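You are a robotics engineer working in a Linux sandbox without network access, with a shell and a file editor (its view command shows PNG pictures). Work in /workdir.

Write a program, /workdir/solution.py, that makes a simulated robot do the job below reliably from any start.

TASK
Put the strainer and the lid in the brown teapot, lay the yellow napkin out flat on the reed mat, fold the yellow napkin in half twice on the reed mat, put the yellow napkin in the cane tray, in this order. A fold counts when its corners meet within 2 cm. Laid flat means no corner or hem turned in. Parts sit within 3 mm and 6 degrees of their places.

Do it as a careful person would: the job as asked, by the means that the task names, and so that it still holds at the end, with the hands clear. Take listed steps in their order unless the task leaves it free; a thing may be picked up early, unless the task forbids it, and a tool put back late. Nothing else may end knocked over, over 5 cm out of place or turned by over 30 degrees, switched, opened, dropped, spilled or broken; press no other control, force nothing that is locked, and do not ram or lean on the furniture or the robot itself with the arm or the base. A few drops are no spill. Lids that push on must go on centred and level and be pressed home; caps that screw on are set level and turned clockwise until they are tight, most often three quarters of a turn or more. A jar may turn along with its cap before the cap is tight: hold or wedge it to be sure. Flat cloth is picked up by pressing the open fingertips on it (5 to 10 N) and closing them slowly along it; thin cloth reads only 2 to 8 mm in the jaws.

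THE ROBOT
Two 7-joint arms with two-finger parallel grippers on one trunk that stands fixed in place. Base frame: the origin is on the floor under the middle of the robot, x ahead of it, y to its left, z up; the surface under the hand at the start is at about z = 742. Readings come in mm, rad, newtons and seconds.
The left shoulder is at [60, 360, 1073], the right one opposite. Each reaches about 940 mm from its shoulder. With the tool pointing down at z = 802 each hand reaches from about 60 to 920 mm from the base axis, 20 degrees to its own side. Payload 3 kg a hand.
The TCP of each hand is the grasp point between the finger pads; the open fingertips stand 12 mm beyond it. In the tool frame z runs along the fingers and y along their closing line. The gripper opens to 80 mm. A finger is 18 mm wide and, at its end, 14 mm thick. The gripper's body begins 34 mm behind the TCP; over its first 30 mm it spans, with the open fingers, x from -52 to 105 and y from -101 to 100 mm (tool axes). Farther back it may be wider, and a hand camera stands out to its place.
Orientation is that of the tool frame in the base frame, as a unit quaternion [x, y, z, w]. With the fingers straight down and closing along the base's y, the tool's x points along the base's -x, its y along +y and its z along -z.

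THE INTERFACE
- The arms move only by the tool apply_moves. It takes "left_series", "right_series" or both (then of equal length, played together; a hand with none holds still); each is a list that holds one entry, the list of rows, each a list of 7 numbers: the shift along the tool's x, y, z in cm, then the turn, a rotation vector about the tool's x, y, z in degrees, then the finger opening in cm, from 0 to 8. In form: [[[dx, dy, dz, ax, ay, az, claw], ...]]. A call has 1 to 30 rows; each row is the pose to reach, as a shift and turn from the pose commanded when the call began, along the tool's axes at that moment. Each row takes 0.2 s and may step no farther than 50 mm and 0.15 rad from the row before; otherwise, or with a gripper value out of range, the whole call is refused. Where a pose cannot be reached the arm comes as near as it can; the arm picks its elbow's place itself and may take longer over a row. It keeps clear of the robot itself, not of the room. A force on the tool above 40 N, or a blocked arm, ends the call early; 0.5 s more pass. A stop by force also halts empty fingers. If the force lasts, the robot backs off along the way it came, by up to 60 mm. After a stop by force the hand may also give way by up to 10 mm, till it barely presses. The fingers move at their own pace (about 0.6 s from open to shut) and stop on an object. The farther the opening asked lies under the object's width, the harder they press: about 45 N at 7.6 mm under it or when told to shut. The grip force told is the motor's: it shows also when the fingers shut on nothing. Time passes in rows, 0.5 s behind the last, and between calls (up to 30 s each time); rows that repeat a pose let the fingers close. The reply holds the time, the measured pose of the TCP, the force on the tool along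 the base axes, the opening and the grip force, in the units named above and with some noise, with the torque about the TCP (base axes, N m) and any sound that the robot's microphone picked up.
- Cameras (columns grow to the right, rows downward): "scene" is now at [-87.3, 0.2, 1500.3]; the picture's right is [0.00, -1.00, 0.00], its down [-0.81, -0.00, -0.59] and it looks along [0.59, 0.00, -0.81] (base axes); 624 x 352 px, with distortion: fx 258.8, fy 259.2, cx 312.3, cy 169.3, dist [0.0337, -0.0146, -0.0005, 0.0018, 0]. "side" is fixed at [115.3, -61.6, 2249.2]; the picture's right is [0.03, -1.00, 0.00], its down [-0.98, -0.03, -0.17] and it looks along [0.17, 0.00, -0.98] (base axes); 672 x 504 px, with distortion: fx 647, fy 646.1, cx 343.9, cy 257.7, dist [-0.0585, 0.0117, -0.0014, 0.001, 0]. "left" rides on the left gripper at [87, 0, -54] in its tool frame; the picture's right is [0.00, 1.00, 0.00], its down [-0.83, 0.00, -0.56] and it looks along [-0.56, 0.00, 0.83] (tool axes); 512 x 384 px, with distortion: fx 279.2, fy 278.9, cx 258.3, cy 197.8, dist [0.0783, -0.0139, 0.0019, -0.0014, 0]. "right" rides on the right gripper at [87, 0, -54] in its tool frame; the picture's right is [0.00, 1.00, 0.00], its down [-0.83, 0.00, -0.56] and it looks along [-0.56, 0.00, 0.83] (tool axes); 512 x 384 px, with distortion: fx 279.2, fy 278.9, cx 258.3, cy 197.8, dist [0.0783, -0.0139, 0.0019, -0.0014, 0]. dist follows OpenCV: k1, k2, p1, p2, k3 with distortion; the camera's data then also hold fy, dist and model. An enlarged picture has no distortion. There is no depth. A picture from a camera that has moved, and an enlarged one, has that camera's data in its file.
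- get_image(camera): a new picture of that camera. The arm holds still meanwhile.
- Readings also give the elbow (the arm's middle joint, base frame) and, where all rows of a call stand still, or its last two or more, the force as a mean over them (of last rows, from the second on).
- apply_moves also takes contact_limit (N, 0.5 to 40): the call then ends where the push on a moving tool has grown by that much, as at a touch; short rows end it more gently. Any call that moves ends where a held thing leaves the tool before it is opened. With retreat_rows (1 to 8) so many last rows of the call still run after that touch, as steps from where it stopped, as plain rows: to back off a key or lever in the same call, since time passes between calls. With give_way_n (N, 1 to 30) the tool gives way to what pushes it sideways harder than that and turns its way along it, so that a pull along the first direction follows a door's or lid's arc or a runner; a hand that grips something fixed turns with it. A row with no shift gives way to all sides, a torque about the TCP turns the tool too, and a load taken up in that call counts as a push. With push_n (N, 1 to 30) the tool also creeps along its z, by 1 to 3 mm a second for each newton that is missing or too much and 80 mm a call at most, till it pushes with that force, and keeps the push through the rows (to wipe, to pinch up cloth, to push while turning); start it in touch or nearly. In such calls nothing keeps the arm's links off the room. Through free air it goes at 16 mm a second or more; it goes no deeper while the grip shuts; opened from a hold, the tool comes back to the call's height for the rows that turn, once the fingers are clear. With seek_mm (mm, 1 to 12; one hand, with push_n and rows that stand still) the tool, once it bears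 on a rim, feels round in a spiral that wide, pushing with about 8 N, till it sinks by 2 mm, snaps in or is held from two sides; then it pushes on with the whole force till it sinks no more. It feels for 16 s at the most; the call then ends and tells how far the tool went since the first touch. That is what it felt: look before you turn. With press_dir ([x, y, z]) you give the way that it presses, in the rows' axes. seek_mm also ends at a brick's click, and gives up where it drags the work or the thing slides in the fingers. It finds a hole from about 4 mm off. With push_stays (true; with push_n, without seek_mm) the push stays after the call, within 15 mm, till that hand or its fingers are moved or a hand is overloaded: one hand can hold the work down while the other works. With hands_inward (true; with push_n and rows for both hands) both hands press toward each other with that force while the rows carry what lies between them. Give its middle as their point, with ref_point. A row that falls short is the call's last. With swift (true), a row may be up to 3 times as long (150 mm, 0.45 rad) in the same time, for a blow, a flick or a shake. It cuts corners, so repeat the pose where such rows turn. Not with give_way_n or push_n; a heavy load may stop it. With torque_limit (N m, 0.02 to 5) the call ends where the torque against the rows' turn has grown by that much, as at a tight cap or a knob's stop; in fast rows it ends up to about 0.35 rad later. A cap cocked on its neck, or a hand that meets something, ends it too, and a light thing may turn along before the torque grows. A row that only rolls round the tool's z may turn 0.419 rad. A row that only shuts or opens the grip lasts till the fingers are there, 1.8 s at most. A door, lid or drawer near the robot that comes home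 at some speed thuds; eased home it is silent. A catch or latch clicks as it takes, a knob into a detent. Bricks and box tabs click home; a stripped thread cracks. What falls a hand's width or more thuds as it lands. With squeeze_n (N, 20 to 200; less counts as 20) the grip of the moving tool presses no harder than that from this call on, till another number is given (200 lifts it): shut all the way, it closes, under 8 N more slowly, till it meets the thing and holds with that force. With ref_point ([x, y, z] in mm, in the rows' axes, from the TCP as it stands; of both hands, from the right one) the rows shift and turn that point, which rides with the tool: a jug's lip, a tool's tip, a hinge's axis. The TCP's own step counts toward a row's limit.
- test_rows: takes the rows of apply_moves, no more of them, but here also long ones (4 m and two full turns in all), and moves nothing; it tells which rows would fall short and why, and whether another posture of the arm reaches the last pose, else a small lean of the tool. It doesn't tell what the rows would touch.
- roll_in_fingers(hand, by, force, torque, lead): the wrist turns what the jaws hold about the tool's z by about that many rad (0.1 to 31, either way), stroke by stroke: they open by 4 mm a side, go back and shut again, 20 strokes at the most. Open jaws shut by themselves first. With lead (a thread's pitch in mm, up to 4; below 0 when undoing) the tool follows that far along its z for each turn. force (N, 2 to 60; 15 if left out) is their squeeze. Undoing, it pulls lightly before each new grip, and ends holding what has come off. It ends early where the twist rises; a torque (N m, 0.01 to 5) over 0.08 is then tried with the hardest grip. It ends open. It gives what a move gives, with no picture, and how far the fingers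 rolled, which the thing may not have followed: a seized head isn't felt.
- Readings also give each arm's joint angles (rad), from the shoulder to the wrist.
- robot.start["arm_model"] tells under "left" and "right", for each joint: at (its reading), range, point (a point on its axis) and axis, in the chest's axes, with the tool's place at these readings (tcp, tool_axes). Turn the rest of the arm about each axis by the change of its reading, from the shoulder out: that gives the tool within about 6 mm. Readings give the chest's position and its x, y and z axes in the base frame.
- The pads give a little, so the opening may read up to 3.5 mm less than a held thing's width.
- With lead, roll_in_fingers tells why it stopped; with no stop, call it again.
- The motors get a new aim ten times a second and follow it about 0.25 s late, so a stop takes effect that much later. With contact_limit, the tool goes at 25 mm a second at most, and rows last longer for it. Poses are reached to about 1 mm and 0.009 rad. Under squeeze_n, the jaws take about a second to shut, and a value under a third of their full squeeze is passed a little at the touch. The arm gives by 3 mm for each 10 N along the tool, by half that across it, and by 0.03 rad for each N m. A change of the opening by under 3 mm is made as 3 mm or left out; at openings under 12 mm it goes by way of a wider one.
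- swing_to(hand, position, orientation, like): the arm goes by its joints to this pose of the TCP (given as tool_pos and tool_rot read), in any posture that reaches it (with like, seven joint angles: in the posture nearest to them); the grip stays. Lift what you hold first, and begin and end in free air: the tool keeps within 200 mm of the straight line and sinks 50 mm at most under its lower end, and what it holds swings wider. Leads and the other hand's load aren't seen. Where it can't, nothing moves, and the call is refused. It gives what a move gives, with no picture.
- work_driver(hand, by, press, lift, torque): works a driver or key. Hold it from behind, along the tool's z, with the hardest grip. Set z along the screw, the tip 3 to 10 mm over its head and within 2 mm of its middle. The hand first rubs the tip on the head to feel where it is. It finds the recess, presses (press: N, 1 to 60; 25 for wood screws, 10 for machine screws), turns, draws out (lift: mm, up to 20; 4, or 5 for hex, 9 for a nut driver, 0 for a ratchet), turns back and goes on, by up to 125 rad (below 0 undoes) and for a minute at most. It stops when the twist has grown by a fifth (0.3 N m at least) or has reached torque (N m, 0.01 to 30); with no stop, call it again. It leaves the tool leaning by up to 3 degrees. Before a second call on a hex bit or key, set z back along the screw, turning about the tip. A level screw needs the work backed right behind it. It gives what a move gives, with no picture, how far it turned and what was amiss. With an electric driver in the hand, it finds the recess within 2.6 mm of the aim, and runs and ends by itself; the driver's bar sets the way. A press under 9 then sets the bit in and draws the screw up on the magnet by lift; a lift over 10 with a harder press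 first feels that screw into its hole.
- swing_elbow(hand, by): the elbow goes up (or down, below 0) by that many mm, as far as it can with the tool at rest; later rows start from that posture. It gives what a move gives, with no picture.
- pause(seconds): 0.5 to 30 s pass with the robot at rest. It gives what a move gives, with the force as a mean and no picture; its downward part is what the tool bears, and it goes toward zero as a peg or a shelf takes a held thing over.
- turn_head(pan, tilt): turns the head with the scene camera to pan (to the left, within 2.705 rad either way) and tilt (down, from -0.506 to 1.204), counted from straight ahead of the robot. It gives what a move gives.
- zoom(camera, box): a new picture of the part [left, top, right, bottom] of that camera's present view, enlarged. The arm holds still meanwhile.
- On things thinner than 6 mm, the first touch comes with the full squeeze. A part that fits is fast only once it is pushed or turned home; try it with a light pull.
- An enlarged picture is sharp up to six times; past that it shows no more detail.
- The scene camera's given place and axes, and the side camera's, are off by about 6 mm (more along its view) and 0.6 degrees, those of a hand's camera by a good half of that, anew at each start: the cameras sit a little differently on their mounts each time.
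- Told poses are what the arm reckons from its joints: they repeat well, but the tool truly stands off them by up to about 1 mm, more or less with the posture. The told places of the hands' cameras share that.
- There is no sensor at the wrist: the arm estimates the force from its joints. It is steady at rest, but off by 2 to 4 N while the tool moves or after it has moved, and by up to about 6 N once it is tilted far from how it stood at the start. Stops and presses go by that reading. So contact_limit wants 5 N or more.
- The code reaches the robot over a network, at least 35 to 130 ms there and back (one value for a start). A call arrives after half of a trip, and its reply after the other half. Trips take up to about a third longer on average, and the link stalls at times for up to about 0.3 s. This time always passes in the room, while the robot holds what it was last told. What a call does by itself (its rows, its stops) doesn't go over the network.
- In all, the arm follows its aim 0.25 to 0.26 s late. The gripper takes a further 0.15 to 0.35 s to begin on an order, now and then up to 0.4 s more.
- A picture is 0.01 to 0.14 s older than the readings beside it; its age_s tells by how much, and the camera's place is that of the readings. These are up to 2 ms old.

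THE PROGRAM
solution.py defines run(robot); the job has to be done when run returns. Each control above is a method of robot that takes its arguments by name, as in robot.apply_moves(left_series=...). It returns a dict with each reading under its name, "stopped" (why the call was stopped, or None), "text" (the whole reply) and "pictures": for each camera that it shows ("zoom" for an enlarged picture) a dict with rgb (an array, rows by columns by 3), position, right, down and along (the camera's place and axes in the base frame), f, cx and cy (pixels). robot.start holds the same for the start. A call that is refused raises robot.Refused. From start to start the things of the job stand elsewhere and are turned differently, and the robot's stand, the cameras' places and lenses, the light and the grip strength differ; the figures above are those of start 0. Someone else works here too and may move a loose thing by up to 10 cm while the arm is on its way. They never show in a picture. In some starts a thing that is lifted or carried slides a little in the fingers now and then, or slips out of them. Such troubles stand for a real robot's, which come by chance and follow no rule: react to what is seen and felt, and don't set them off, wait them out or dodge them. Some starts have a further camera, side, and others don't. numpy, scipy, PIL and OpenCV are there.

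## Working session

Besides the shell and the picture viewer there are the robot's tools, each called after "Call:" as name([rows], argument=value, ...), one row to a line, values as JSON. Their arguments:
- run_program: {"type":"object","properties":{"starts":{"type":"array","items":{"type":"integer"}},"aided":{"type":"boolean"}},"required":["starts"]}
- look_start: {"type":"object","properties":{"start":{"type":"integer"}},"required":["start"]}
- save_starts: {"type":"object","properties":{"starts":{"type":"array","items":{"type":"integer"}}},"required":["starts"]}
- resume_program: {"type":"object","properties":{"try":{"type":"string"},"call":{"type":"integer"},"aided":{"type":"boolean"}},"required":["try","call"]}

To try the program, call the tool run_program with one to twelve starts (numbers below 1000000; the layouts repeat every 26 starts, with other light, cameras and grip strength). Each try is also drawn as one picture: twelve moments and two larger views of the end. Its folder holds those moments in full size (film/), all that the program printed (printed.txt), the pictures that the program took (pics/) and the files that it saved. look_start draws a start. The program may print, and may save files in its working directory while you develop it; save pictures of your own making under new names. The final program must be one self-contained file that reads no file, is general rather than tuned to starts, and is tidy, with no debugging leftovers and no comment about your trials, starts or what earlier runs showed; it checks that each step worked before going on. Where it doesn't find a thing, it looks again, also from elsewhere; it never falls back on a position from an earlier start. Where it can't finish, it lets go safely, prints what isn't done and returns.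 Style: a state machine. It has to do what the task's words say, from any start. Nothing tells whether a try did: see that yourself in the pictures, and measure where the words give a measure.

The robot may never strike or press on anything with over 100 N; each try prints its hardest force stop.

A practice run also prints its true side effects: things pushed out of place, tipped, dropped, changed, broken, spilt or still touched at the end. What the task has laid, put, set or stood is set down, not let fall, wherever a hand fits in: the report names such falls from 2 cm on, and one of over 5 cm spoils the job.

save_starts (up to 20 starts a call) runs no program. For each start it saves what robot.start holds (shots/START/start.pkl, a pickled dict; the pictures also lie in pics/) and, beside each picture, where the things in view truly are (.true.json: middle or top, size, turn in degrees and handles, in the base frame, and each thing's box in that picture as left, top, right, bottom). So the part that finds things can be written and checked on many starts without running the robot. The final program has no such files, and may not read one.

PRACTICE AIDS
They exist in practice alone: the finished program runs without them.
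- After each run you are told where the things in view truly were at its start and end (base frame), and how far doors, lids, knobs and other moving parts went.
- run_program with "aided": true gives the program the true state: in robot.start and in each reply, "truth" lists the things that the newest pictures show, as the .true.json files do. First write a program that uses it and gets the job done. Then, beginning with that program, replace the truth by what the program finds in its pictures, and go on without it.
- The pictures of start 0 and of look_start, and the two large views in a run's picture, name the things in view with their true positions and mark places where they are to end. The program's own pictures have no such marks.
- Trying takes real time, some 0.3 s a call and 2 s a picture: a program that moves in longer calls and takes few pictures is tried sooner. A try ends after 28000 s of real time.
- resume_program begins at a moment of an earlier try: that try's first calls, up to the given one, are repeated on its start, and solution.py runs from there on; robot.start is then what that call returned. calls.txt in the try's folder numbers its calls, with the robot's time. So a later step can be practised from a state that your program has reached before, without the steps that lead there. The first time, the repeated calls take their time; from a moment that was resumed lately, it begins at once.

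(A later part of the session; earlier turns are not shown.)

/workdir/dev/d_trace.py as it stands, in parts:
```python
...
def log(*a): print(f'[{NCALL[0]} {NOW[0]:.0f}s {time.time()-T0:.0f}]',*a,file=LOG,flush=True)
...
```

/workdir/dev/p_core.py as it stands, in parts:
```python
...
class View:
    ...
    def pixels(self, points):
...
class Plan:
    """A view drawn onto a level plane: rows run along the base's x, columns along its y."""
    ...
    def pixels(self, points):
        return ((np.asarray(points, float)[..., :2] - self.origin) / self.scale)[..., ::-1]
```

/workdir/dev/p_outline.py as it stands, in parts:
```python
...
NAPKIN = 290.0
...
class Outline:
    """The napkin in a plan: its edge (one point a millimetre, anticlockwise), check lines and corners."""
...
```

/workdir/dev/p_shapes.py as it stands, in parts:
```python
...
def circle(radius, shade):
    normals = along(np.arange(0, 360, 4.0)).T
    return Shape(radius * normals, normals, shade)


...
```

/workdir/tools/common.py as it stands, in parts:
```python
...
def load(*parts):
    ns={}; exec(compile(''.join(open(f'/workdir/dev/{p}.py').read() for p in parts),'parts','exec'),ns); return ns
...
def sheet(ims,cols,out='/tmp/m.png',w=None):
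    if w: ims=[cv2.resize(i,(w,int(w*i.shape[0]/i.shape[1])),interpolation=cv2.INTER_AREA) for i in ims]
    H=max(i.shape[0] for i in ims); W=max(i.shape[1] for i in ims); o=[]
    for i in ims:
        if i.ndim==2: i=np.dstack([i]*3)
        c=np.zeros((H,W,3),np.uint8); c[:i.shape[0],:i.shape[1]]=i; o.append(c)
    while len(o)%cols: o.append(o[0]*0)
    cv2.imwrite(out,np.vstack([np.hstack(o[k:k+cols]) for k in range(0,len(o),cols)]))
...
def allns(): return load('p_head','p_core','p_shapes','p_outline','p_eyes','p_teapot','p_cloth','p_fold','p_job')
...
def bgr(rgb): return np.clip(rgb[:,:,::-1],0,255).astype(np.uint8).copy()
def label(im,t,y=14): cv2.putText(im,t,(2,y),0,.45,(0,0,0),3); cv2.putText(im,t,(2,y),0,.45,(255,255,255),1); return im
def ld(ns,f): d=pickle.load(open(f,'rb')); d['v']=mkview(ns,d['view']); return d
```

View /tmp/m.png

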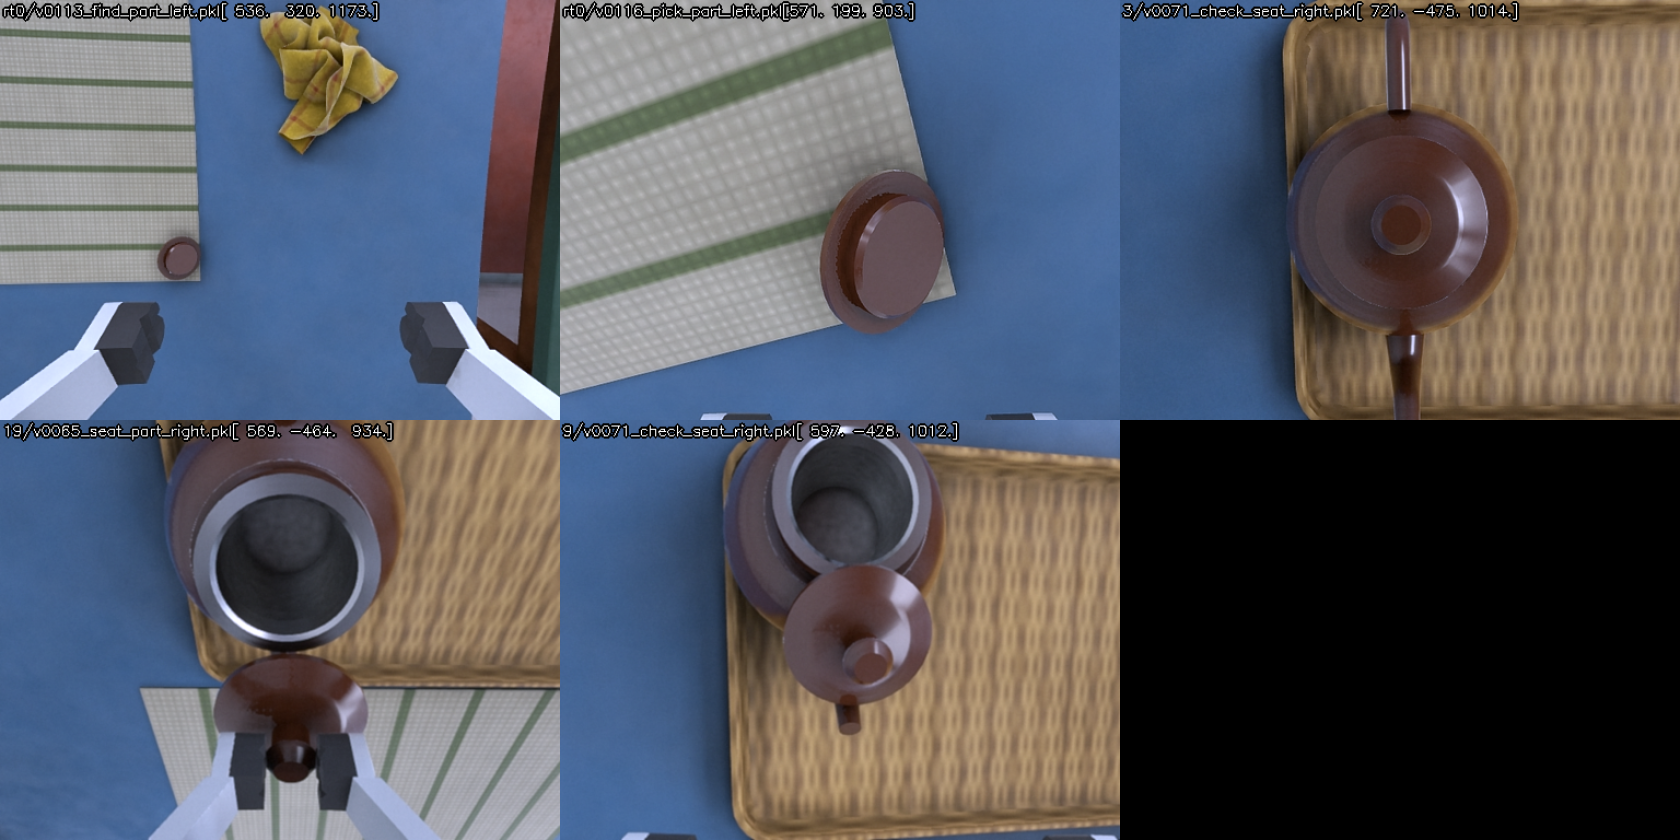

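```bash
cd /workdir; for s in 1 9; do echo == $s; sed -n '/STATE spread/,$p' runs/018_start$s/log.txt | cut -c1-230 | grep -v "STATE look_at\|STATE smooth\|STATE spread" | head -60; done
```

```text
== 1
[75 112s 177] NAPKIN after  area 27 box [164.1 226.5] flaws  open 0.27 near 145 all 191 [[295, 344, 741], [331, 262, 741], [465, 257, 747], [418, 421, 742]]
[75 112s 177] STATE drag
[78 118s 186]    press [(-0.1, 5.5)]
[81 123s 205]    lift True [(2.2, 34.7)] 
[81 123s 205]    pinch True [(array([426.6, 392.2]), 17, 0, 0)] [2.2]
[87 137s 273] NAPKIN after drag area 38 box [147.9 295.3] flaws  open 0.37 near 214 all 272 [[506, 54, 745], [531, 28, 744], [568, 94, 746], [507, 299, 741]]
[88 137s 274] STATE lay
[90 142s 288]    press [(-0.1, 9.6), (0.5, 6.7)]
[93 146s 323]    lift True [(2.4, 34.9), (2.2, 34.7)] 
[93 146s 323]    pinch True [(array([537.9, 266.8]), -41, 0, 0), (array([554.7,  46.1]), 49, 0, 0)] [2.4, 2.2]
[95 153s 372]    press [(0.0, 6.1), (0.6, 6.7)]
[98 159s 390] NAPKIN after lay area 55 box [245.6 269.5] flaws  open 0.53 near 221 all 277 [[420, -27, 743], [618, -126, 747], [640, 31, 743], [635, 147, 744]]
[99 159s 391] STATE lay
[101 166s 407]    press [(-0.4, 4.7), (-0.1, 7.1)]
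[104 171s 448]    lift True [(1.9, 29.9), (1.9, 35.3)] 
[104 171s 448]    pinch True [(array([592.5, 129.7]), -132, 0, 0), (array([448.2, -28.2]), 93, 0, 1)] [1.9, 1.9]
[106 178s 485]    press [(0.2, 10.3), (0.2, 8.4)]
[109 187s 506]    SWING left True
[110 187s 508] NAPKIN after lay area 96 box [288.9 296.8] flaws [17.5 10.4 10.7 20.2] open 0.92 near 285 all 407 [[366, -132, 743], [651, -142, 743], [665, 144, 743], [394, 144, 744]]
[110 187s 508] STATE iron
[113 193s 521]    press [(-0.7, 6.6), (-0.1, 6.0)]
[116 200s 546] NAPKIN after iron3 area 94 box [290.3 294.7] flaws [12.  15.1 14.3 17.9] open 0.9 near 288 all 405 [[362, -116, 743], [650, -139, 743], [648, 149, 743], [374, 157, 747]]
[116 200s 546] STATE comb
[119 208s 567]    slide True [[489.0, -90.0], [500.0, 107.0]] [-189.    0.]
[122 218s 590]    slide True [[410.0, -99.0], [406.0, 101.0]] [188.3  -7.1]
[124 222s 598] NAPKIN after comb3 area 99 box [291.3 301.5] flaws [ 2.2 11.2  2.7  2.5] open 0.94 near 288 all 410 [[361, -135, 743], [652, -147, 743], [655, 141, 743], [372, 153, 746]]
[124 222s 598] STATE iron
[127 228s 610]    press [(0.0, 6.2), (-0.4, 3.1)]
[130 236s 640] NAPKIN after iron1 area 97 box [295.3 298.8] flaws [3.5 7.  4.3 3. ] open 0.94 near 286 all 417 [[369, -140, 743], [655, -156, 743], [658, 136, 743], [373, 151, 746]]
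[130 236s 640] STATE fold_once
[133 241s 650]    has_moved False open 0.94 near 286 all 417 [[369, -140, 743], [655, -156, 743], [658, 136, 743], [373, 151, 746]]
[134 245s 669]    moved {'push_n': 5} L[514.3 115.9 755.2] F[-1.8  1.   5.5] o1.9 R[ 512.9 -118.2  755.5] F[-0.2 -1.7  6.1] o1.9
[135 247s 676]    lift True [(1.9, 30.0), (1.9, 34.7)] open 0.87 near 259 all 397 [[384, -145, 743], [641, -155, 743], [646, 140, 743], [387, 150, 746]]
[138 257s 723]    fold True [509.1   4.5] [ 0.6 -0.8]
[138 257s 723] STATE check_fold
[140 262s 729] NAPKIN after fold_once area 51 box [151.2 303.4] flaws  open 0.49 near 10 all 302 [[345, -12, 745], [343, -21, 749], [584, 151, 743], [589, 154, 746]]
[140 262s 729] STATE fold_again
[143 270s 743]    has_moved True open 0.49 near 10 all 302 [[345, -12, 745], [343, -21, 749], [584, 151, 743], [589, 154, 746]]
[143 270s 743]    fold False [503.   13.8] [ 0.6 -0.8]
[143 270s 743] STATE check_fold
[145 276s 751]    SWING left True
[146 276s 752] NAPKIN after fold_again area 51 box [151.7 303.4] flaws  open 0.49 near 10 all 302 [[345, -12, 745], [343, -21, 749], [584, 151, 743], [589, 154, 746]]
[146 276s 752] STATE fold_again
[149 283s 766]    has_moved True open 0.49 near 10 all 302 [[345, -12, 745], [343, -21, 749], [584, 151, 743], [589, 154, 746]]
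[149 283s 766]    fold False [503.5  13.7] [ 0.6 -0.8]
[149 283s 766] STATE check_fold
[151 287s 775] NAPKIN after fold_again area 51 box [151.8 303.3] flaws  open 0.49 near 10 all 302 [[345, -12, 745], [343, -21, 749], [584, 151, 743], [589, 154, 746]]
[151 287s 775] STATE fold_again
[154 294s 788]    has_moved True open 0.49 near 10 all 302 [[345, -12, 745], [343, -21, 749], [584, 151, 743], [589, 154, 746]]
[154 294s 788]    fold False [503.6  13.5] [ 0.6 -0.8]
[154 294s 788] STATE check_fold
[156 298s 795] NAPKIN after fold_again area 51 box [152.  303.4] flaws  open 0.49 near 10 all 302 [[345, -12, 745], [343, -21, 749], [584, 151, 743], [589, 154, 746]]
[156 298s 795] STATE fold_again
[159 305s 805]    has_moved True open 0.49 near 10 all 302 [[345, -12, 745], [343, -21, 749], [584, 151, 743], [589, 154, 746]]
[159 305s 805]    fold False [503.8  13.6] [ 0.6 -0.8]
[159 305s 805] STATE check_fold
[161 310s 812] NAPKIN after fold_again area 51 box [151.8 303.3] flaws  open 0.49 near 10 all 302 [[345, -12, 745], [343, -21, 749], [584, 151, 743], [589, 154, 746]]
[161 310s 812] STATE fold_again
[164 316s 820]    has_moved True open 0.49 near 10 all 301 [[345, -12, 745], [343, -21, 749], [584, 151, 743], [589, 153, 746]]
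[164 316s 820]    fold False [503.9  13.5] [ 0.6 -0.8]
== 9
[73 110s 176] NAPKIN after  area 21 box [159.8 200.4] flaws  open 0.23 near 126 all 185 [[429, 308, 741], [483, 249, 741], [607, 260, 757], [477, 340, 777]]
[73 110s 176] STATE drag
[76 117s 187]    press [(0.2, 6.5)]
[79 122s 201]    lift True [(3.1, 7.8)] 
[79 122s 201]    pinch True [(array([603.8, 302. ]), -90, 0, 0)] [3.1]
[85 135s 265] NAPKIN after drag area 45 box [176.2 298.2] flaws  open 0.44 near 201 all 299 [[562, -57, 743], [603, 8, 743], [587, 241, 752], [475, 74, 743]]
[86 135s 266] STATE lay
[88 142s 283]    press [(1.1, 5.7), (-0.2, 10.5)]
[91 146s 318]    lift True [(2.0, 25.5), (2.7, 25.3)] 
[91 146s 318]    pinch True [(array([502.9, 145.6]), -139, 14, 0), (array([489.9, -31.3]), 131, 14, 0)] [2.0, 2.7]
[93 154s 370]    press [(0.6, 7.1), (0.6, 8.1)]
[96 161s 393] NAPKIN after lay area 50 box [183.9 278.1] flaws  open 0.49 near 213 all 283 [[502, -134, 744], [530, -93, 743], [577, 139, 757], [423, -7, 743]]
[97 161s 394] STATE lay
[99 166s 407]    press [(0.2, 4.6), (0.0, 7.4)]
[102 170s 437]    lift True [(2.7, 24.9), (2.0, 25.2)] 
[102 170s 437]    pinch True [(array([572.2, 117.9]), -50, 0, 0), (array([555.8, -84.9]), 40, 0, 0)] [2.7, 2.0]
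[104 177s 473]    press [(0.1, 4.9), (0.7, 3.7)]
[107 182s 489] NAPKIN after lay area 91 box [291.3 291.6] flaws [ 4.5 50.5 39.1 13.1] open 0.87 near 230 all 369 [[426, -165, 743], [653, -130, 743], [682, 101, 756], [454, 120, 743]]
[107 182s 489] STATE comb
[110 190s 512]    slide True [[589.0, -134.0], [607.0, 67.0]] [156.5   0. ]
[113 199s 540]    slide True [[643.0, -124.0], [667.0, 77.0]] [-174.7   12.3]
[115 203s 548] NAPKIN after comb1 area 97 box [291.7 298. ] flaws [ 2.  13.4 17.9 13. ] open 0.93 near 286 all 397 [[408, -156, 743], [701, -162, 743], [694, 117, 757], [431, 129, 743]]
[115 203s 548] STATE iron
[118 210s 559]    press [(-0.4, 3.9), (0.2, 7.6)]
[121 219s 580] NAPKIN after iron2 area 97 box [293.6 304. ] flaws [ 4.7 13.6 21.2 11.2] open 0.94 near 290 all 419 [[410, -155, 743], [703, -156, 743], [724, 122, 749], [438, 134, 743]]
[121 219s 580] STATE comb
[123 226s 590]    slide True [[584.0, -124.0], [591.0, 87.0]] [128.1   0. ]
[126 233s 614]    slide True [[599.0, -113.0], [623.0, 88.0]] [-133.1   -2.3]
[128 240s 624]    SWING left True
[129 240s 625] NAPKIN after comb2 area 98 box [292.3 306.9] flaws [ 4.9 10.7 16.8  9.2] open 0.95 near 287 all 420 [[405, -161, 743], [699, -156, 743], [712, 125, 749], [424, 125, 743]]
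[129 240s 625] STATE iron
[132 247s 640]    press [(-0.3, 4.5), (0.0, 6.9)]
[135 255s 668] NAPKIN after iron2 area 98 box [293.2 307. ] flaws [ 4.9 11.4 18.5  9.7] open 0.94 near 289 all 420 [[406, -160, 743], [699, -156, 743], [714, 125, 749], [427, 128, 743]]
[135 255s 668] STATE comb
[137 262s 679]    slide True [[580.0, -126.0], [584.0, 87.0]] [132.4   0. ]
[140 270s 692]    slide True [[597.0, -116.0], [617.0, 84.0]] [-130.7   -1. ]
[142 277s 698]    SWING right True
[143 277s 700] NAPKIN after comb2 area 99 box [292.2 307.3] flaws [ 4.5 11.2 15.7  7.9] open 0.95 near 289 all 420 [[408, -161, 743], [701, -157, 743], [715, 125, 749], [426, 127, 743]]
[143 277s 700] STATE lay_again
[145 278s 702] NAPKIN after comb2 area 99 box [292.  308.3] flaws [ 4.7 11.1 15.7  7.5] open 0.95 near 289 all 420 [[408, -161, 743], [701, -157, 743], [715, 125, 749], [426, 127, 743]]
[146 278s 706]    TEST ['left hand would fall short: row 11 (row 11: the arm would meet the other arm; short by 11.0 mm and 0.0 rad; another posture of the arm reaches the last pose)', 'right hand would fall short: row 12 (row 12:
[147 278s 720]    TEST ['left hand would fall short: row 11, 12, 13, 14, 15, 16, 17, 18, 19, 20 (row 11: the arm would meet the other arm; short by 3.0 mm and 0.925 rad; another posture of the ar', 'right hand would fall short: ro
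[148 278s 722]    TEST ['left hand would fall short: row 6, 11 (row 6: the arm would meet the other arm; short by 10.0 mm and 0.035 rad; another posture of the arm reaches the last pose)']
[149 278s 737]    TEST ['left hand would fall short: row 11, 12, 13, 14, 15, 16, 17, 18, 19, 20 (row 11: joint 7 at its end (1 is at the shoulder); short by 4.0 mm and 0.908 rad; another posture ', 'right hand would fall short: ro
[150 278s 738] STATE lay
[152 284s 744]    press [(-0.6, 3.1), (-0.1, 3.5)]
[155 292s 769]    lift True [(2.0, 9.3), (2.0, 25.5)] 
[155 292s 769]    pinch True [(array([697.7, 105.1]), -50, 0, 1), (array([ 676.8, -135.5]), 40, 0, 1)] [2.0, 2.0]
[157 299s 795]    press [(-0.2, 4.6), (0.0, 5.5)]
[160 304s 806] NAPKIN after lay area 99 box [293.5 298. ] flaws [ 4.   6.8 16.1  8.9] open 0.95 near 289 all 404 [[422, -184, 743], [715, -165, 745], [692, 115, 744], [414, 105, 743]]
[160 304s 806] STATE iron
[163 312s 816]    press [(-0.2, 3.9), (0.2, 6.9)]
[166 319s 829] NAPKIN after iron2 area 98 box [294.1 303.5] flaws [ 6.   7.9 21.2 10.5] open 0.95 near 292 all 419 [[423, -183, 743], [716, -159, 745], [707, 125, 747], [422, 109, 743]]
[166 319s 829] STATE comb
[168 326s 841]    slide True [[594.0, -132.0], [578.0, 77.0]] [144.1   0. ]
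[171 334s 860]    slide True [[622.0, -135.0], [625.0, 69.0]] [-146.8    9.2]
[173 339s 866] NAPKIN after comb2 area 100 box [296.9 301. ] flaws [5.8 5.6 9.9 6.9] open 0.96 near 290 all 420 [[419, -174, 743], [712, -153, 746], [705, 134, 747], [415, 116, 743]]
[173 339s 866] STATE fold_once
[176 344s 875]    has_moved False open 0.96 near 290 all 420 [[419, -174, 743], [712, -153, 746], [705, 134, 747], [415, 116, 743]]
[177 355s 909]    moved {'push_n': 5} L[556.8  97.7 755.1] F[-0.2 -0.1  4.8] o2.0 R[ 563.2 -142.1  755.7] F[-2.7  0.5  5.5] o2.0
```

```bash
cd /workdir; cat > tools/seq.py <<'E'
import sys,glob,re
for f in sorted(glob.glob(f'/workdir/runs/{sys.argv[1]}*/log.txt')):
    out=[]
    for l in open(f):
        m=re.search(r'\[(\d+) (\d+)s.*NAPKIN after (\S*) area (\d+).*flaws (\[.*?\])? open (\S+) near (\d+) all (\d+)',l)
        if m:
            d=m[3]; x=f"{d}:{m[6][1:] if m[6][0]=='0' else m[6]}"
            if m[5]: x+='/'+str(int(max(map(float,m[5][1:-1].split()))))
            if d[:4] in('fold','stow'): x+=f"({m[7] if d=='fold_once' else m[8]})@{m[2]}"
            if not out or out[-1].split('@')[0]!=x.split('@')[0]: out.append(x)
        elif 'STUCK' in l or 'CRASH' in l: out.append(l.strip()[:70])
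        elif 'pinch False' in l: out.append('MISS')
        elif 'slide False' in l: out.append('noslide')
        elif 'part_slipped' in l: out.append('slip')
        elif 'has_moved True' in l: out.append('moved') if 'moved' not in out[-2:] else 0
        elif 'STOP' in l and 'as much as' not in l and 'held thing' not in l: out.append('STOP')
        elif ' END ' in l: out.append('END'+l.split('END')[1][:2]+' t='+l.split()[1])
    print(f.split('/')[-2][4:],' '.join(out)); print()
E
python3 tools/seq.py 018
cat > /tmp/t12.py <<'E'
import sys,json; sys.path.insert(0,'/workdir/tools')
from common import *
ns=allns(); globals().update(ns)
ims=[]
for run in sorted(glob.glob('runs/018*')):
  for f in sorted(glob.glob(run+'/v*_fold_again_right.pkl'))[:1]:
    d=ld(ns,f); g=[x for x in sorted(glob.glob(run+'/v*napkin.pkl')) if x<f][-1]; e=ld(ns,g)
    o=Outline(Plan(e['v'],e['c'],280,743),np.zeros((560,560),bool)); im=bgr(d['v'].rgb)
    for p in d['v'].pixels(np.c_[o.edge,np.full(len(o.edge),744)])[::3]: cv2.circle(im,tuple(np.clip(p,-9,999).astype(int).tolist()),1,(0,0,255),-1)
    ims.append(label(im,f[9:]))
sheet(ims,4,w=450)
E
python3 /tmp/t12.py
```

```text
start0 slip [116 148s 240] STUCK finding the lid did not work END 1 t=151s

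start1 :.27 drag:.37 lay:.53 lay:.92/20 iron3:.9/17 comb3:.94/11 iron1:.94/7 fold_once:.49(10)@262 moved fold_again:.49(302)@276 [186 365s 897] STUCK folding the napkin did not work END 3 t=369s

start11 :.23 drag:.29 lay:.49 lay:.61 lay:.65 lay:.91/39 comb1:.95/28 comb0:.95/28 iron0:.96/18 comb1:.96/13 iron2:.97/10 iron1:.97/8 iron1:.97/7 fold_once:.51(36)@394 moved fold_again:.51(295)@405 [243 492s 1259] STUCK folding the napkin did not work END 3 t=495s

start14 :.22 drag:.36 lay:.69/80 lay:.97/22 iron3:.91/16 iron0:.93/13 comb0:.95/11 iron1:.95/11 comb1:.96/10 iron0:.95/9 fold_once:.49(12)@308 moved fold_again:.49(295)@322 [202 431s 981] STUCK folding the napkin did not work END 3 t=434s

start19 [85 124s 206] STUCK the lid was not found standing on the table END 1 t=126s

start2 :.23 drag:.39 lay:.48 drag:.48 lay:.63 lay:.87/41 STOP noslide comb2:.84/43 STOP noslide comb1:.82/49 iron1:.82/48 STOP noslide STOP comb1:.83/49 iron1:.83/49 iron1:.83/48 lay:.91/36 comb3:.96/15 iron2:.96/15 STOP noslide comb2:.92/29 STOP noslide comb2:.92/30 iron2:.92/30 MISS lay:.92/35 comb0:.97/16 iron2:.97/16 STOP noslide comb2:.91/32 STOP noslide comb2:.91/31 iron2:.91/32 MISS lay:.91/42 comb0:.97/16 iron2:.97/17 STOP noslide comb2:.92/27 STOP noslide comb2:.91/32 iron2:.91/32 lay:.96/20 iron2:.96/12 fold_once:.49(17)@561 moved fold_again:.49(289)@573 fold_again:.5(289)@586 moved fold_again:.5(289)@599 END 3 t=629s

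start25 :.24 drag:.35 drag:.5 MISS lay:.51 lay:.82/63 comb0:.96/16 iron1:.97/11 noslide comb1:.97/11 iron1:.97/11 noslide comb1:.97/11 lay:.97/7 fold_once:.49(12)@333 moved fold_again:.5(295)@348 fold_again:.5(294)@449 moved fold_again:.5(294)@464 [234 464s 1183] STUCK folding the napkin did not work END 3 t=467s

start3 [85 125s 191] STUCK the lid was not found standing on the table END 1 t=128s

start4 :.27 drag:.4 lay:.64 MISS lay:.63 MISS lay:.65 lay:.93/34 comb3:.97/11 comb3:.94/7 noslide comb3:.94/7 noslide comb3:.94/7 noslide comb3:.94/7 noslide comb3:.94/7 noslide comb3:.94/7 noslide comb3:.94/7 noslide comb3:.94/7 noslide comb3:.94/7 noslide comb3:.94/7 noslide comb3:.94/7 noslide comb3:.94/7 noslide comb3:.94/7 noslide comb3:.94/7 noslide comb3:.94/7 noslide comb3:.94/7 noslide comb3:.94/7 noslide comb3:.94/7 noslide comb3:.94/7 noslide comb3:.94/7 noslide comb3:.94/7 noslide comb3:.94/7 noslide comb3:.94/7 noslide comb3:.94/7 noslide comb3:.94/7 noslide comb3:.94/7 noslide comb3:.94/7 noslide comb3:.94/7 noslide comb3:.94/7 noslide comb3:.94/7 noslide comb3:.94/7 [205 321s 858] STUCK smoothing the napkin did not work END 2 t=326s

start5 :.21 drag:.39 lay:.74/68 lay:.86/41 noslide comb0:.86/41 iron0:.91/41 noslide comb0:.91/42 iron0:.9/40 iron0:.9/41 lay:.95/37 noslide comb3:.95/37 iron3:.95/38 noslide comb3:.95/38 iron3:.95/38 lay:.94/40 noslide comb0:.94/40 iron0:.92/43 noslide comb0:.92/44 iron0:.93/40 iron0:.93/41 lay:.94/41 noslide comb3:.94/41 iron3:.94/41 noslide comb3:.94/41 iron3:.94/41 lay:.93/43 noslide comb0:.93/43 iron0:.91/42 noslide comb0:.91/42 iron0:.9/42 lay:.9/41 comb1:.94/21 iron3:.91/17 iron2:.92/13 [287 565s 1525] STUCK the arms cannot reach to fold the napkin END 3 t=569s

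start7 :.22 drag:.28 lay:.36 lay:.79/53 lay:.96/23 iron2:.96/6 fold_once:.51(27)@249 moved fold_again:.51(309)@260 fold_again:.51(310)@270 moved fold_again:.51(310)@281 [183 346s 911] STUCK folding the napkin did not work END 3 t=349s

start9 :.23 drag:.44 lay:.49 lay:.87/50 comb1:.93/17 iron2:.94/21 comb2:.95/16 iron2:.94/18 comb2:.95/15 lay:.95/16 iron2:.95/21 comb2:.96/9 fold_once:.45(10)@373 moved fold_again:.45(286)@384 fold_again:.45(285)@417 moved fold_again:.45(285)@428 [229 474s 1129] STUCK folding the napkin did not work END 3 t=477s
```

View /tmp/m.png

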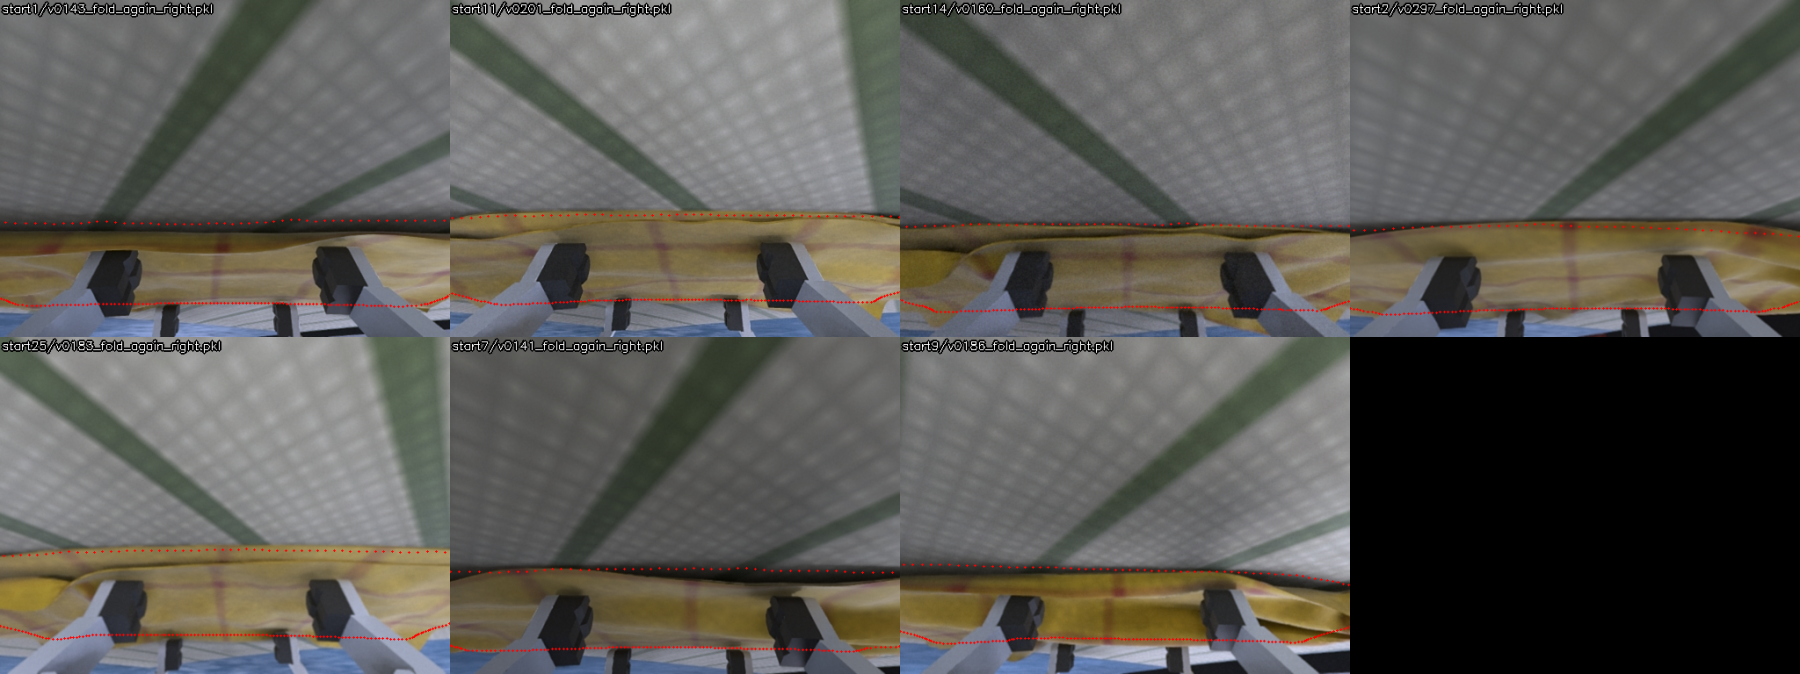

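```bash
cd /workdir; cat > tools/naps.py <<'E'
import sys,json; sys.path.insert(0,'/workdir/tools')
from common import *
ns=allns(); globals().update(ns)
def draw(f,w=330,half=215):
    d=ld(ns,f); T=d['truth']['yellow napkin']; pl=Plan(d['v'],d['c'],half,743,2*half/w); im=bgr(pl.rgb)
    for k,p in enumerate(T['own_corners']): cv2.circle(im,tuple(pl.pixels(p).astype(int).tolist()),3,(0,0,255) if p[2]<748 else (255,0,255),1)
    im=im[::-1,::-1].copy(); return label(im,f"{f.split('start')[1].split('_')[0]} {d['did']} {T['lies_open']}")
if __name__=='__main__':
    ims=[]
    for a in sys.argv[1:]:
        run,_,sl=a.partition(':'); fs=sorted(glob.glob(f'/workdir/runs/{run}/v*napkin.pkl'))
        ims+=[draw(f) for f in (eval(f'fs[{sl}]') if sl else fs)]
    sheet(ims,6)
E
python3 tools/naps.py 018_start5:1:13 018_start9:4:10 018_start11:5:11; grep -B3 -A3 "STOP" runs/018_start2/log.txt | sed -n 30,60p | cut -c1-220; grep -B2 "slide False" runs/018_start{4,5,25}/log.txt | cut -c1-250 | awk 'NR%40<8'
```

```text
[71 111s 186] STATE check_seat ('rainer', [819.0, -474.0, 808.0], 0) ('ot lid', [819.0, -475.0, 846.0], 0) ('teapot', [820.0, -471.0, 785.0], 0)
[73 113s 190] STATE spread ('rainer', [819.0, -474.0, 808.0], 0) ('ot lid', [819.0, -475.0, 846.0], 0) ('teapot', [820.0, -471.0, 785.0], 0)
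--
[133 251s 786] NAPKIN after lay area 91 box [290.5 292.2] flaws [12.  20.3 41.5 15.2] open 0.87 near 273 all 395 [[812, -197, 745], [786, 52, 743], [511, 58, 750], [522, -215, 743]]
[133 251s 786] STATE smooth
[133 251s 786] STATE comb
[135 258s 804]    STOP stopped in row 30 (left hand): the force on the tool passed its limit at 40 N (the reading [13.4, 14.2]
[135 258s 804]    slide False [[671.0, -175.0], [664.0, 44.0]] [230.8   0. ]
[135 258s 804] STATE look_at_smoothing
[139 264s 815] NAPKIN after comb2 area 86 box [279.4 292.3] flaws [29.9 43.  40.7 14.2] open 0.84 near 277 all 378 [[998, -168, 741], [958, 63, 741], [690, 51, 750], [727, -227, 743]]
[139 264s 815] STATE smooth
[139 264s 815] STATE comb
[141 270s 824]    STOP stopped in row 23 (left hand): the force on the tool passed its limit at 40 N (the reading [13.8, 13.4]
[141 270s 824]    slide False [[846.0, -173.0], [841.0, 40.0]] [47.2  0. ]
[141 270s 824] STATE look_at_smoothing
[143 274s 833] NAPKIN after comb1 area 85 box [279.6 291.7] flaws [35.8 49.1 39.7 13.9] open 0.82 near 273 all 375 [[1023, -163, 742], [980, 65, 741], [711, 44, 750], [759, -231, 743]]
--
[146 276s 838] NAPKIN after iron1 area 85 box [280.2 292. ] flaws [35.  48.4 39.4 14.2] open 0.82 near 273 all 375 [[1023, -163, 742], [980, 65, 741], [711, 44, 750], [759, -231, 743]]
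[146 276s 838] STATE smooth
[146 276s 838] STATE comb
[148 280s 843]    STOP stopped in row 20 (left hand): the force on the tool passed its limit at 40 N (the reading [13.4, 14.0]
[148 280s 843]    slide False [[870.0, -173.0], [864.0, 39.0]] [24.3  0. ]
[148 280s 843] STATE look_at_smoothing
[149 281s 845]    STOP stopped in row 1 (left hand): the force on the tool passed its limit at 40 N (the readings [13.4, 14.0]
[152 289s 855] NAPKIN after comb1 area 85 box [280.3 290.7] flaws [35.5 49.  39.2 14.4] open 0.83 near 273 all 376 [[1023, -163, 742], [980, 65, 741], [709, 43, 750], [759, -231, 743]]
[152 289s 855] STATE smooth
[152 289s 855] STATE iron
--
[178 337s 979] NAPKIN after iron2 area 100 box [296.2 297.8] flaws [ 5.6  1.1 15.7  8.8] open 0.96 near 282 all 408 [[806, -218, 746], [800, 56, 743], [521, 74, 743], [514, -208, 745]]
[178 337s 979] STATE smooth
[178 337s 979] STATE comb
runs/018_start4/log.txt-[145 274s 775] NAPKIN after comb3 area 97 box [293.2 295.7] flaws [7.5 7.4 0.6 7.6] open 0.94 near 286 all 405 [[503, -201, 743], [770, -135, 741], [711, 146, 752], [434, 77, 747]]
runs/018_start4/log.txt-[145 274s 775] STATE smooth
runs/018_start4/log.txt:[145 274s 775]    slide False [[548.0, -140.0], [503.0, 54.0]] [-45.8  24.4]
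--
runs/018_start4/log.txt-[147 275s 778] NAPKIN after comb3 area 97 box [293.5 295.2] flaws [7.4 7.5 0.4 7.8] open 0.94 near 286 all 405 [[503, -201, 743], [770, -135, 741], [711, 146, 752], [434, 77, 747]]
runs/018_start4/log.txt-[147 275s 778] STATE smooth
runs/018_start4/log.txt:[147 275s 778]    slide False [[549.0, -140.0], [503.0, 54.0]] [-45.9  24.3]
--
runs/018_start4/log.txt-[165 289s 805] NAPKIN after comb3 area 97 box [293.7 295.4] flaws [7.5 7.5 0.6 7.6] open 0.94 near 286 all 405 [[503, -201, 743], [770, -135, 741], [711, 146, 752], [434, 77, 747]]
runs/018_start4/log.txt-[165 289s 805] STATE smooth
runs/018_start4/log.txt:[165 289s 805]    slide False [[548.0, -140.0], [503.0, 54.0]] [-45.6  24.4]
--
runs/018_start4/log.txt-[167 291s 807] NAPKIN after comb3 area 97 box [293.6 295.6] flaws [7.4 7.5 0.8 7.6] open 0.94 near 286 all 405 [[503, -201, 743], [770, -135, 741], [711, 146, 752], [434, 77, 747]]
runs/018_start4/log.txt-[167 291s 807] STATE smooth
runs/018_start4/log.txt:[167 291s 807]    slide False [[548.0, -140.0], [503.0, 54.0]] [-45.6  24.4]
--
runs/018_start4/log.txt-[185 305s 832] NAPKIN after comb3 area 97 box [293.4 295.5] flaws [7.5 7.5 0.7 7.6] open 0.94 near 286 all 405 [[503, -201, 743], [770, -135, 741], [711, 146, 752], [434, 77, 747]]
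runs/018_start4/log.txt-[185 305s 832] STATE smooth
runs/018_start4/log.txt:[185 305s 832]    slide False [[548.0, -140.0], [503.0, 54.0]] [-45.6  24.4]
--
runs/018_start4/log.txt-[187 307s 835] NAPKIN after comb3 area 97 box [293.6 295.7] flaws [7.4 7.5 0.6 7.7] open 0.94 near 286 all 405 [[503, -201, 743], [770, -135, 741], [711, 146, 752], [434, 77, 747]]
runs/018_start4/log.txt-[187 307s 835] STATE smooth
runs/018_start4/log.txt:[187 307s 835]    slide False [[548.0, -140.0], [503.0, 54.0]] [-45.6  24.4]
--
runs/018_start5/log.txt-[109 192s 585] STATE smooth
runs/018_start5/log.txt-[109 192s 585] STATE comb
runs/018_start5/log.txt:[109 192s 585]    slide False [[565.0, -65.0], [534.0, 154.0]] [-234.1    0. ]
--
runs/018_start5/log.txt-[117 209s 625] STATE smooth
runs/018_start5/log.txt-[117 209s 625] STATE comb
runs/018_start5/log.txt:[117 209s 625]    slide False [[528.0, -102.0], [509.0, 121.0]] [-195.5    0. ]
--
runs/018_start25/log.txt-[137 254s 734] STATE comb
runs/018_start25/log.txt-[138 254s 735]    TEST ['left hand would fall short: row 24, 25, 26, 27, 28, 29, 30 (row 24: the arm is stretched; short by 21.0 mm and 0.07 rad; no clear posture reaches the last pose from here)']
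runs/018_start25/log.txt:[138 254s 735]    slide False [[580.0, -321.0], [652.0, -123.0]] [247.4   0. ]
--
runs/018_start25/log.txt-[146 270s 764] STATE comb
runs/018_start25/log.txt-[147 270s 766]    TEST ['left hand would fall short: row 24, 25, 26, 27, 28, 29, 30 (row 24: the arm is stretched; short by 24.0 mm and 0.07 rad; no clear posture reaches the last pose from here)']
runs/018_start25/log.txt:[147 270s 766]    slide False [[581.0, -321.0], [653.0, -125.0]] [247.1   0. ]
```

View /tmp/m.png

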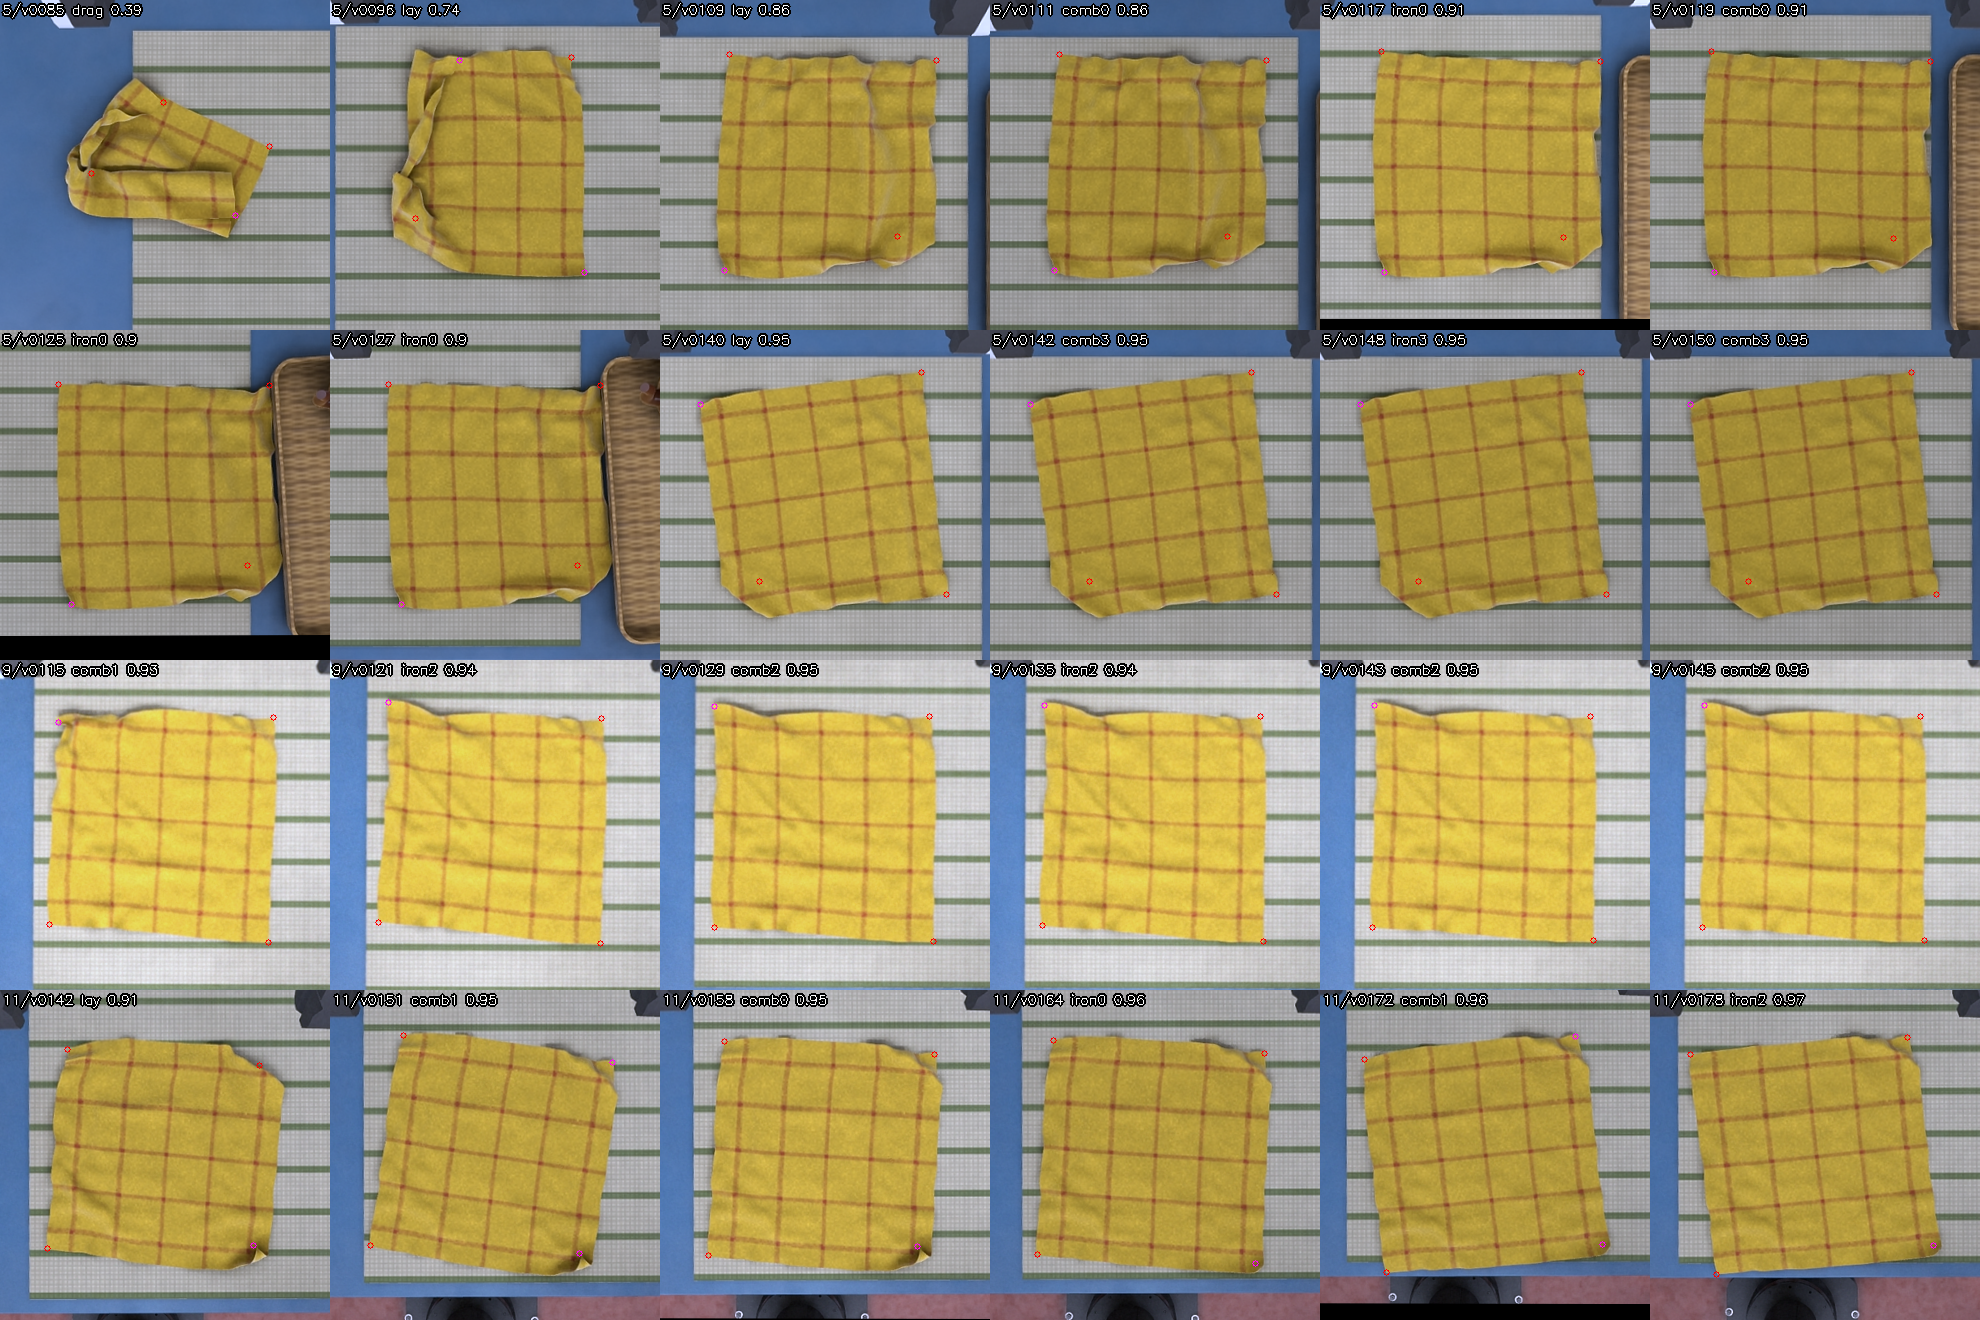

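```bash
cd /workdir; cat > tools/folds.py <<'E'
import sys; sys.path.insert(0,'/workdir/tools')
from naps import *
ims=[]
for run in sorted(glob.glob(f'/workdir/runs/{sys.argv[1]}*')):
    fs=sorted(glob.glob(run+'/v*napkin.pkl')); did=[pickle.load(open(f,'rb'))['did'] for f in fs]
    if 'fold_once' in did:
        k=did.index('fold_once'); n=int(sys.argv[2]); ims+=[draw(fs[min(j,len(fs)-1)],int(sys.argv[3]),200 if j<=k else 115) for j in range(k-1,k-1+n)]
sheet(ims,4)
E
python3 tools/folds.py 018 2 480
```

```text
(no output)
```

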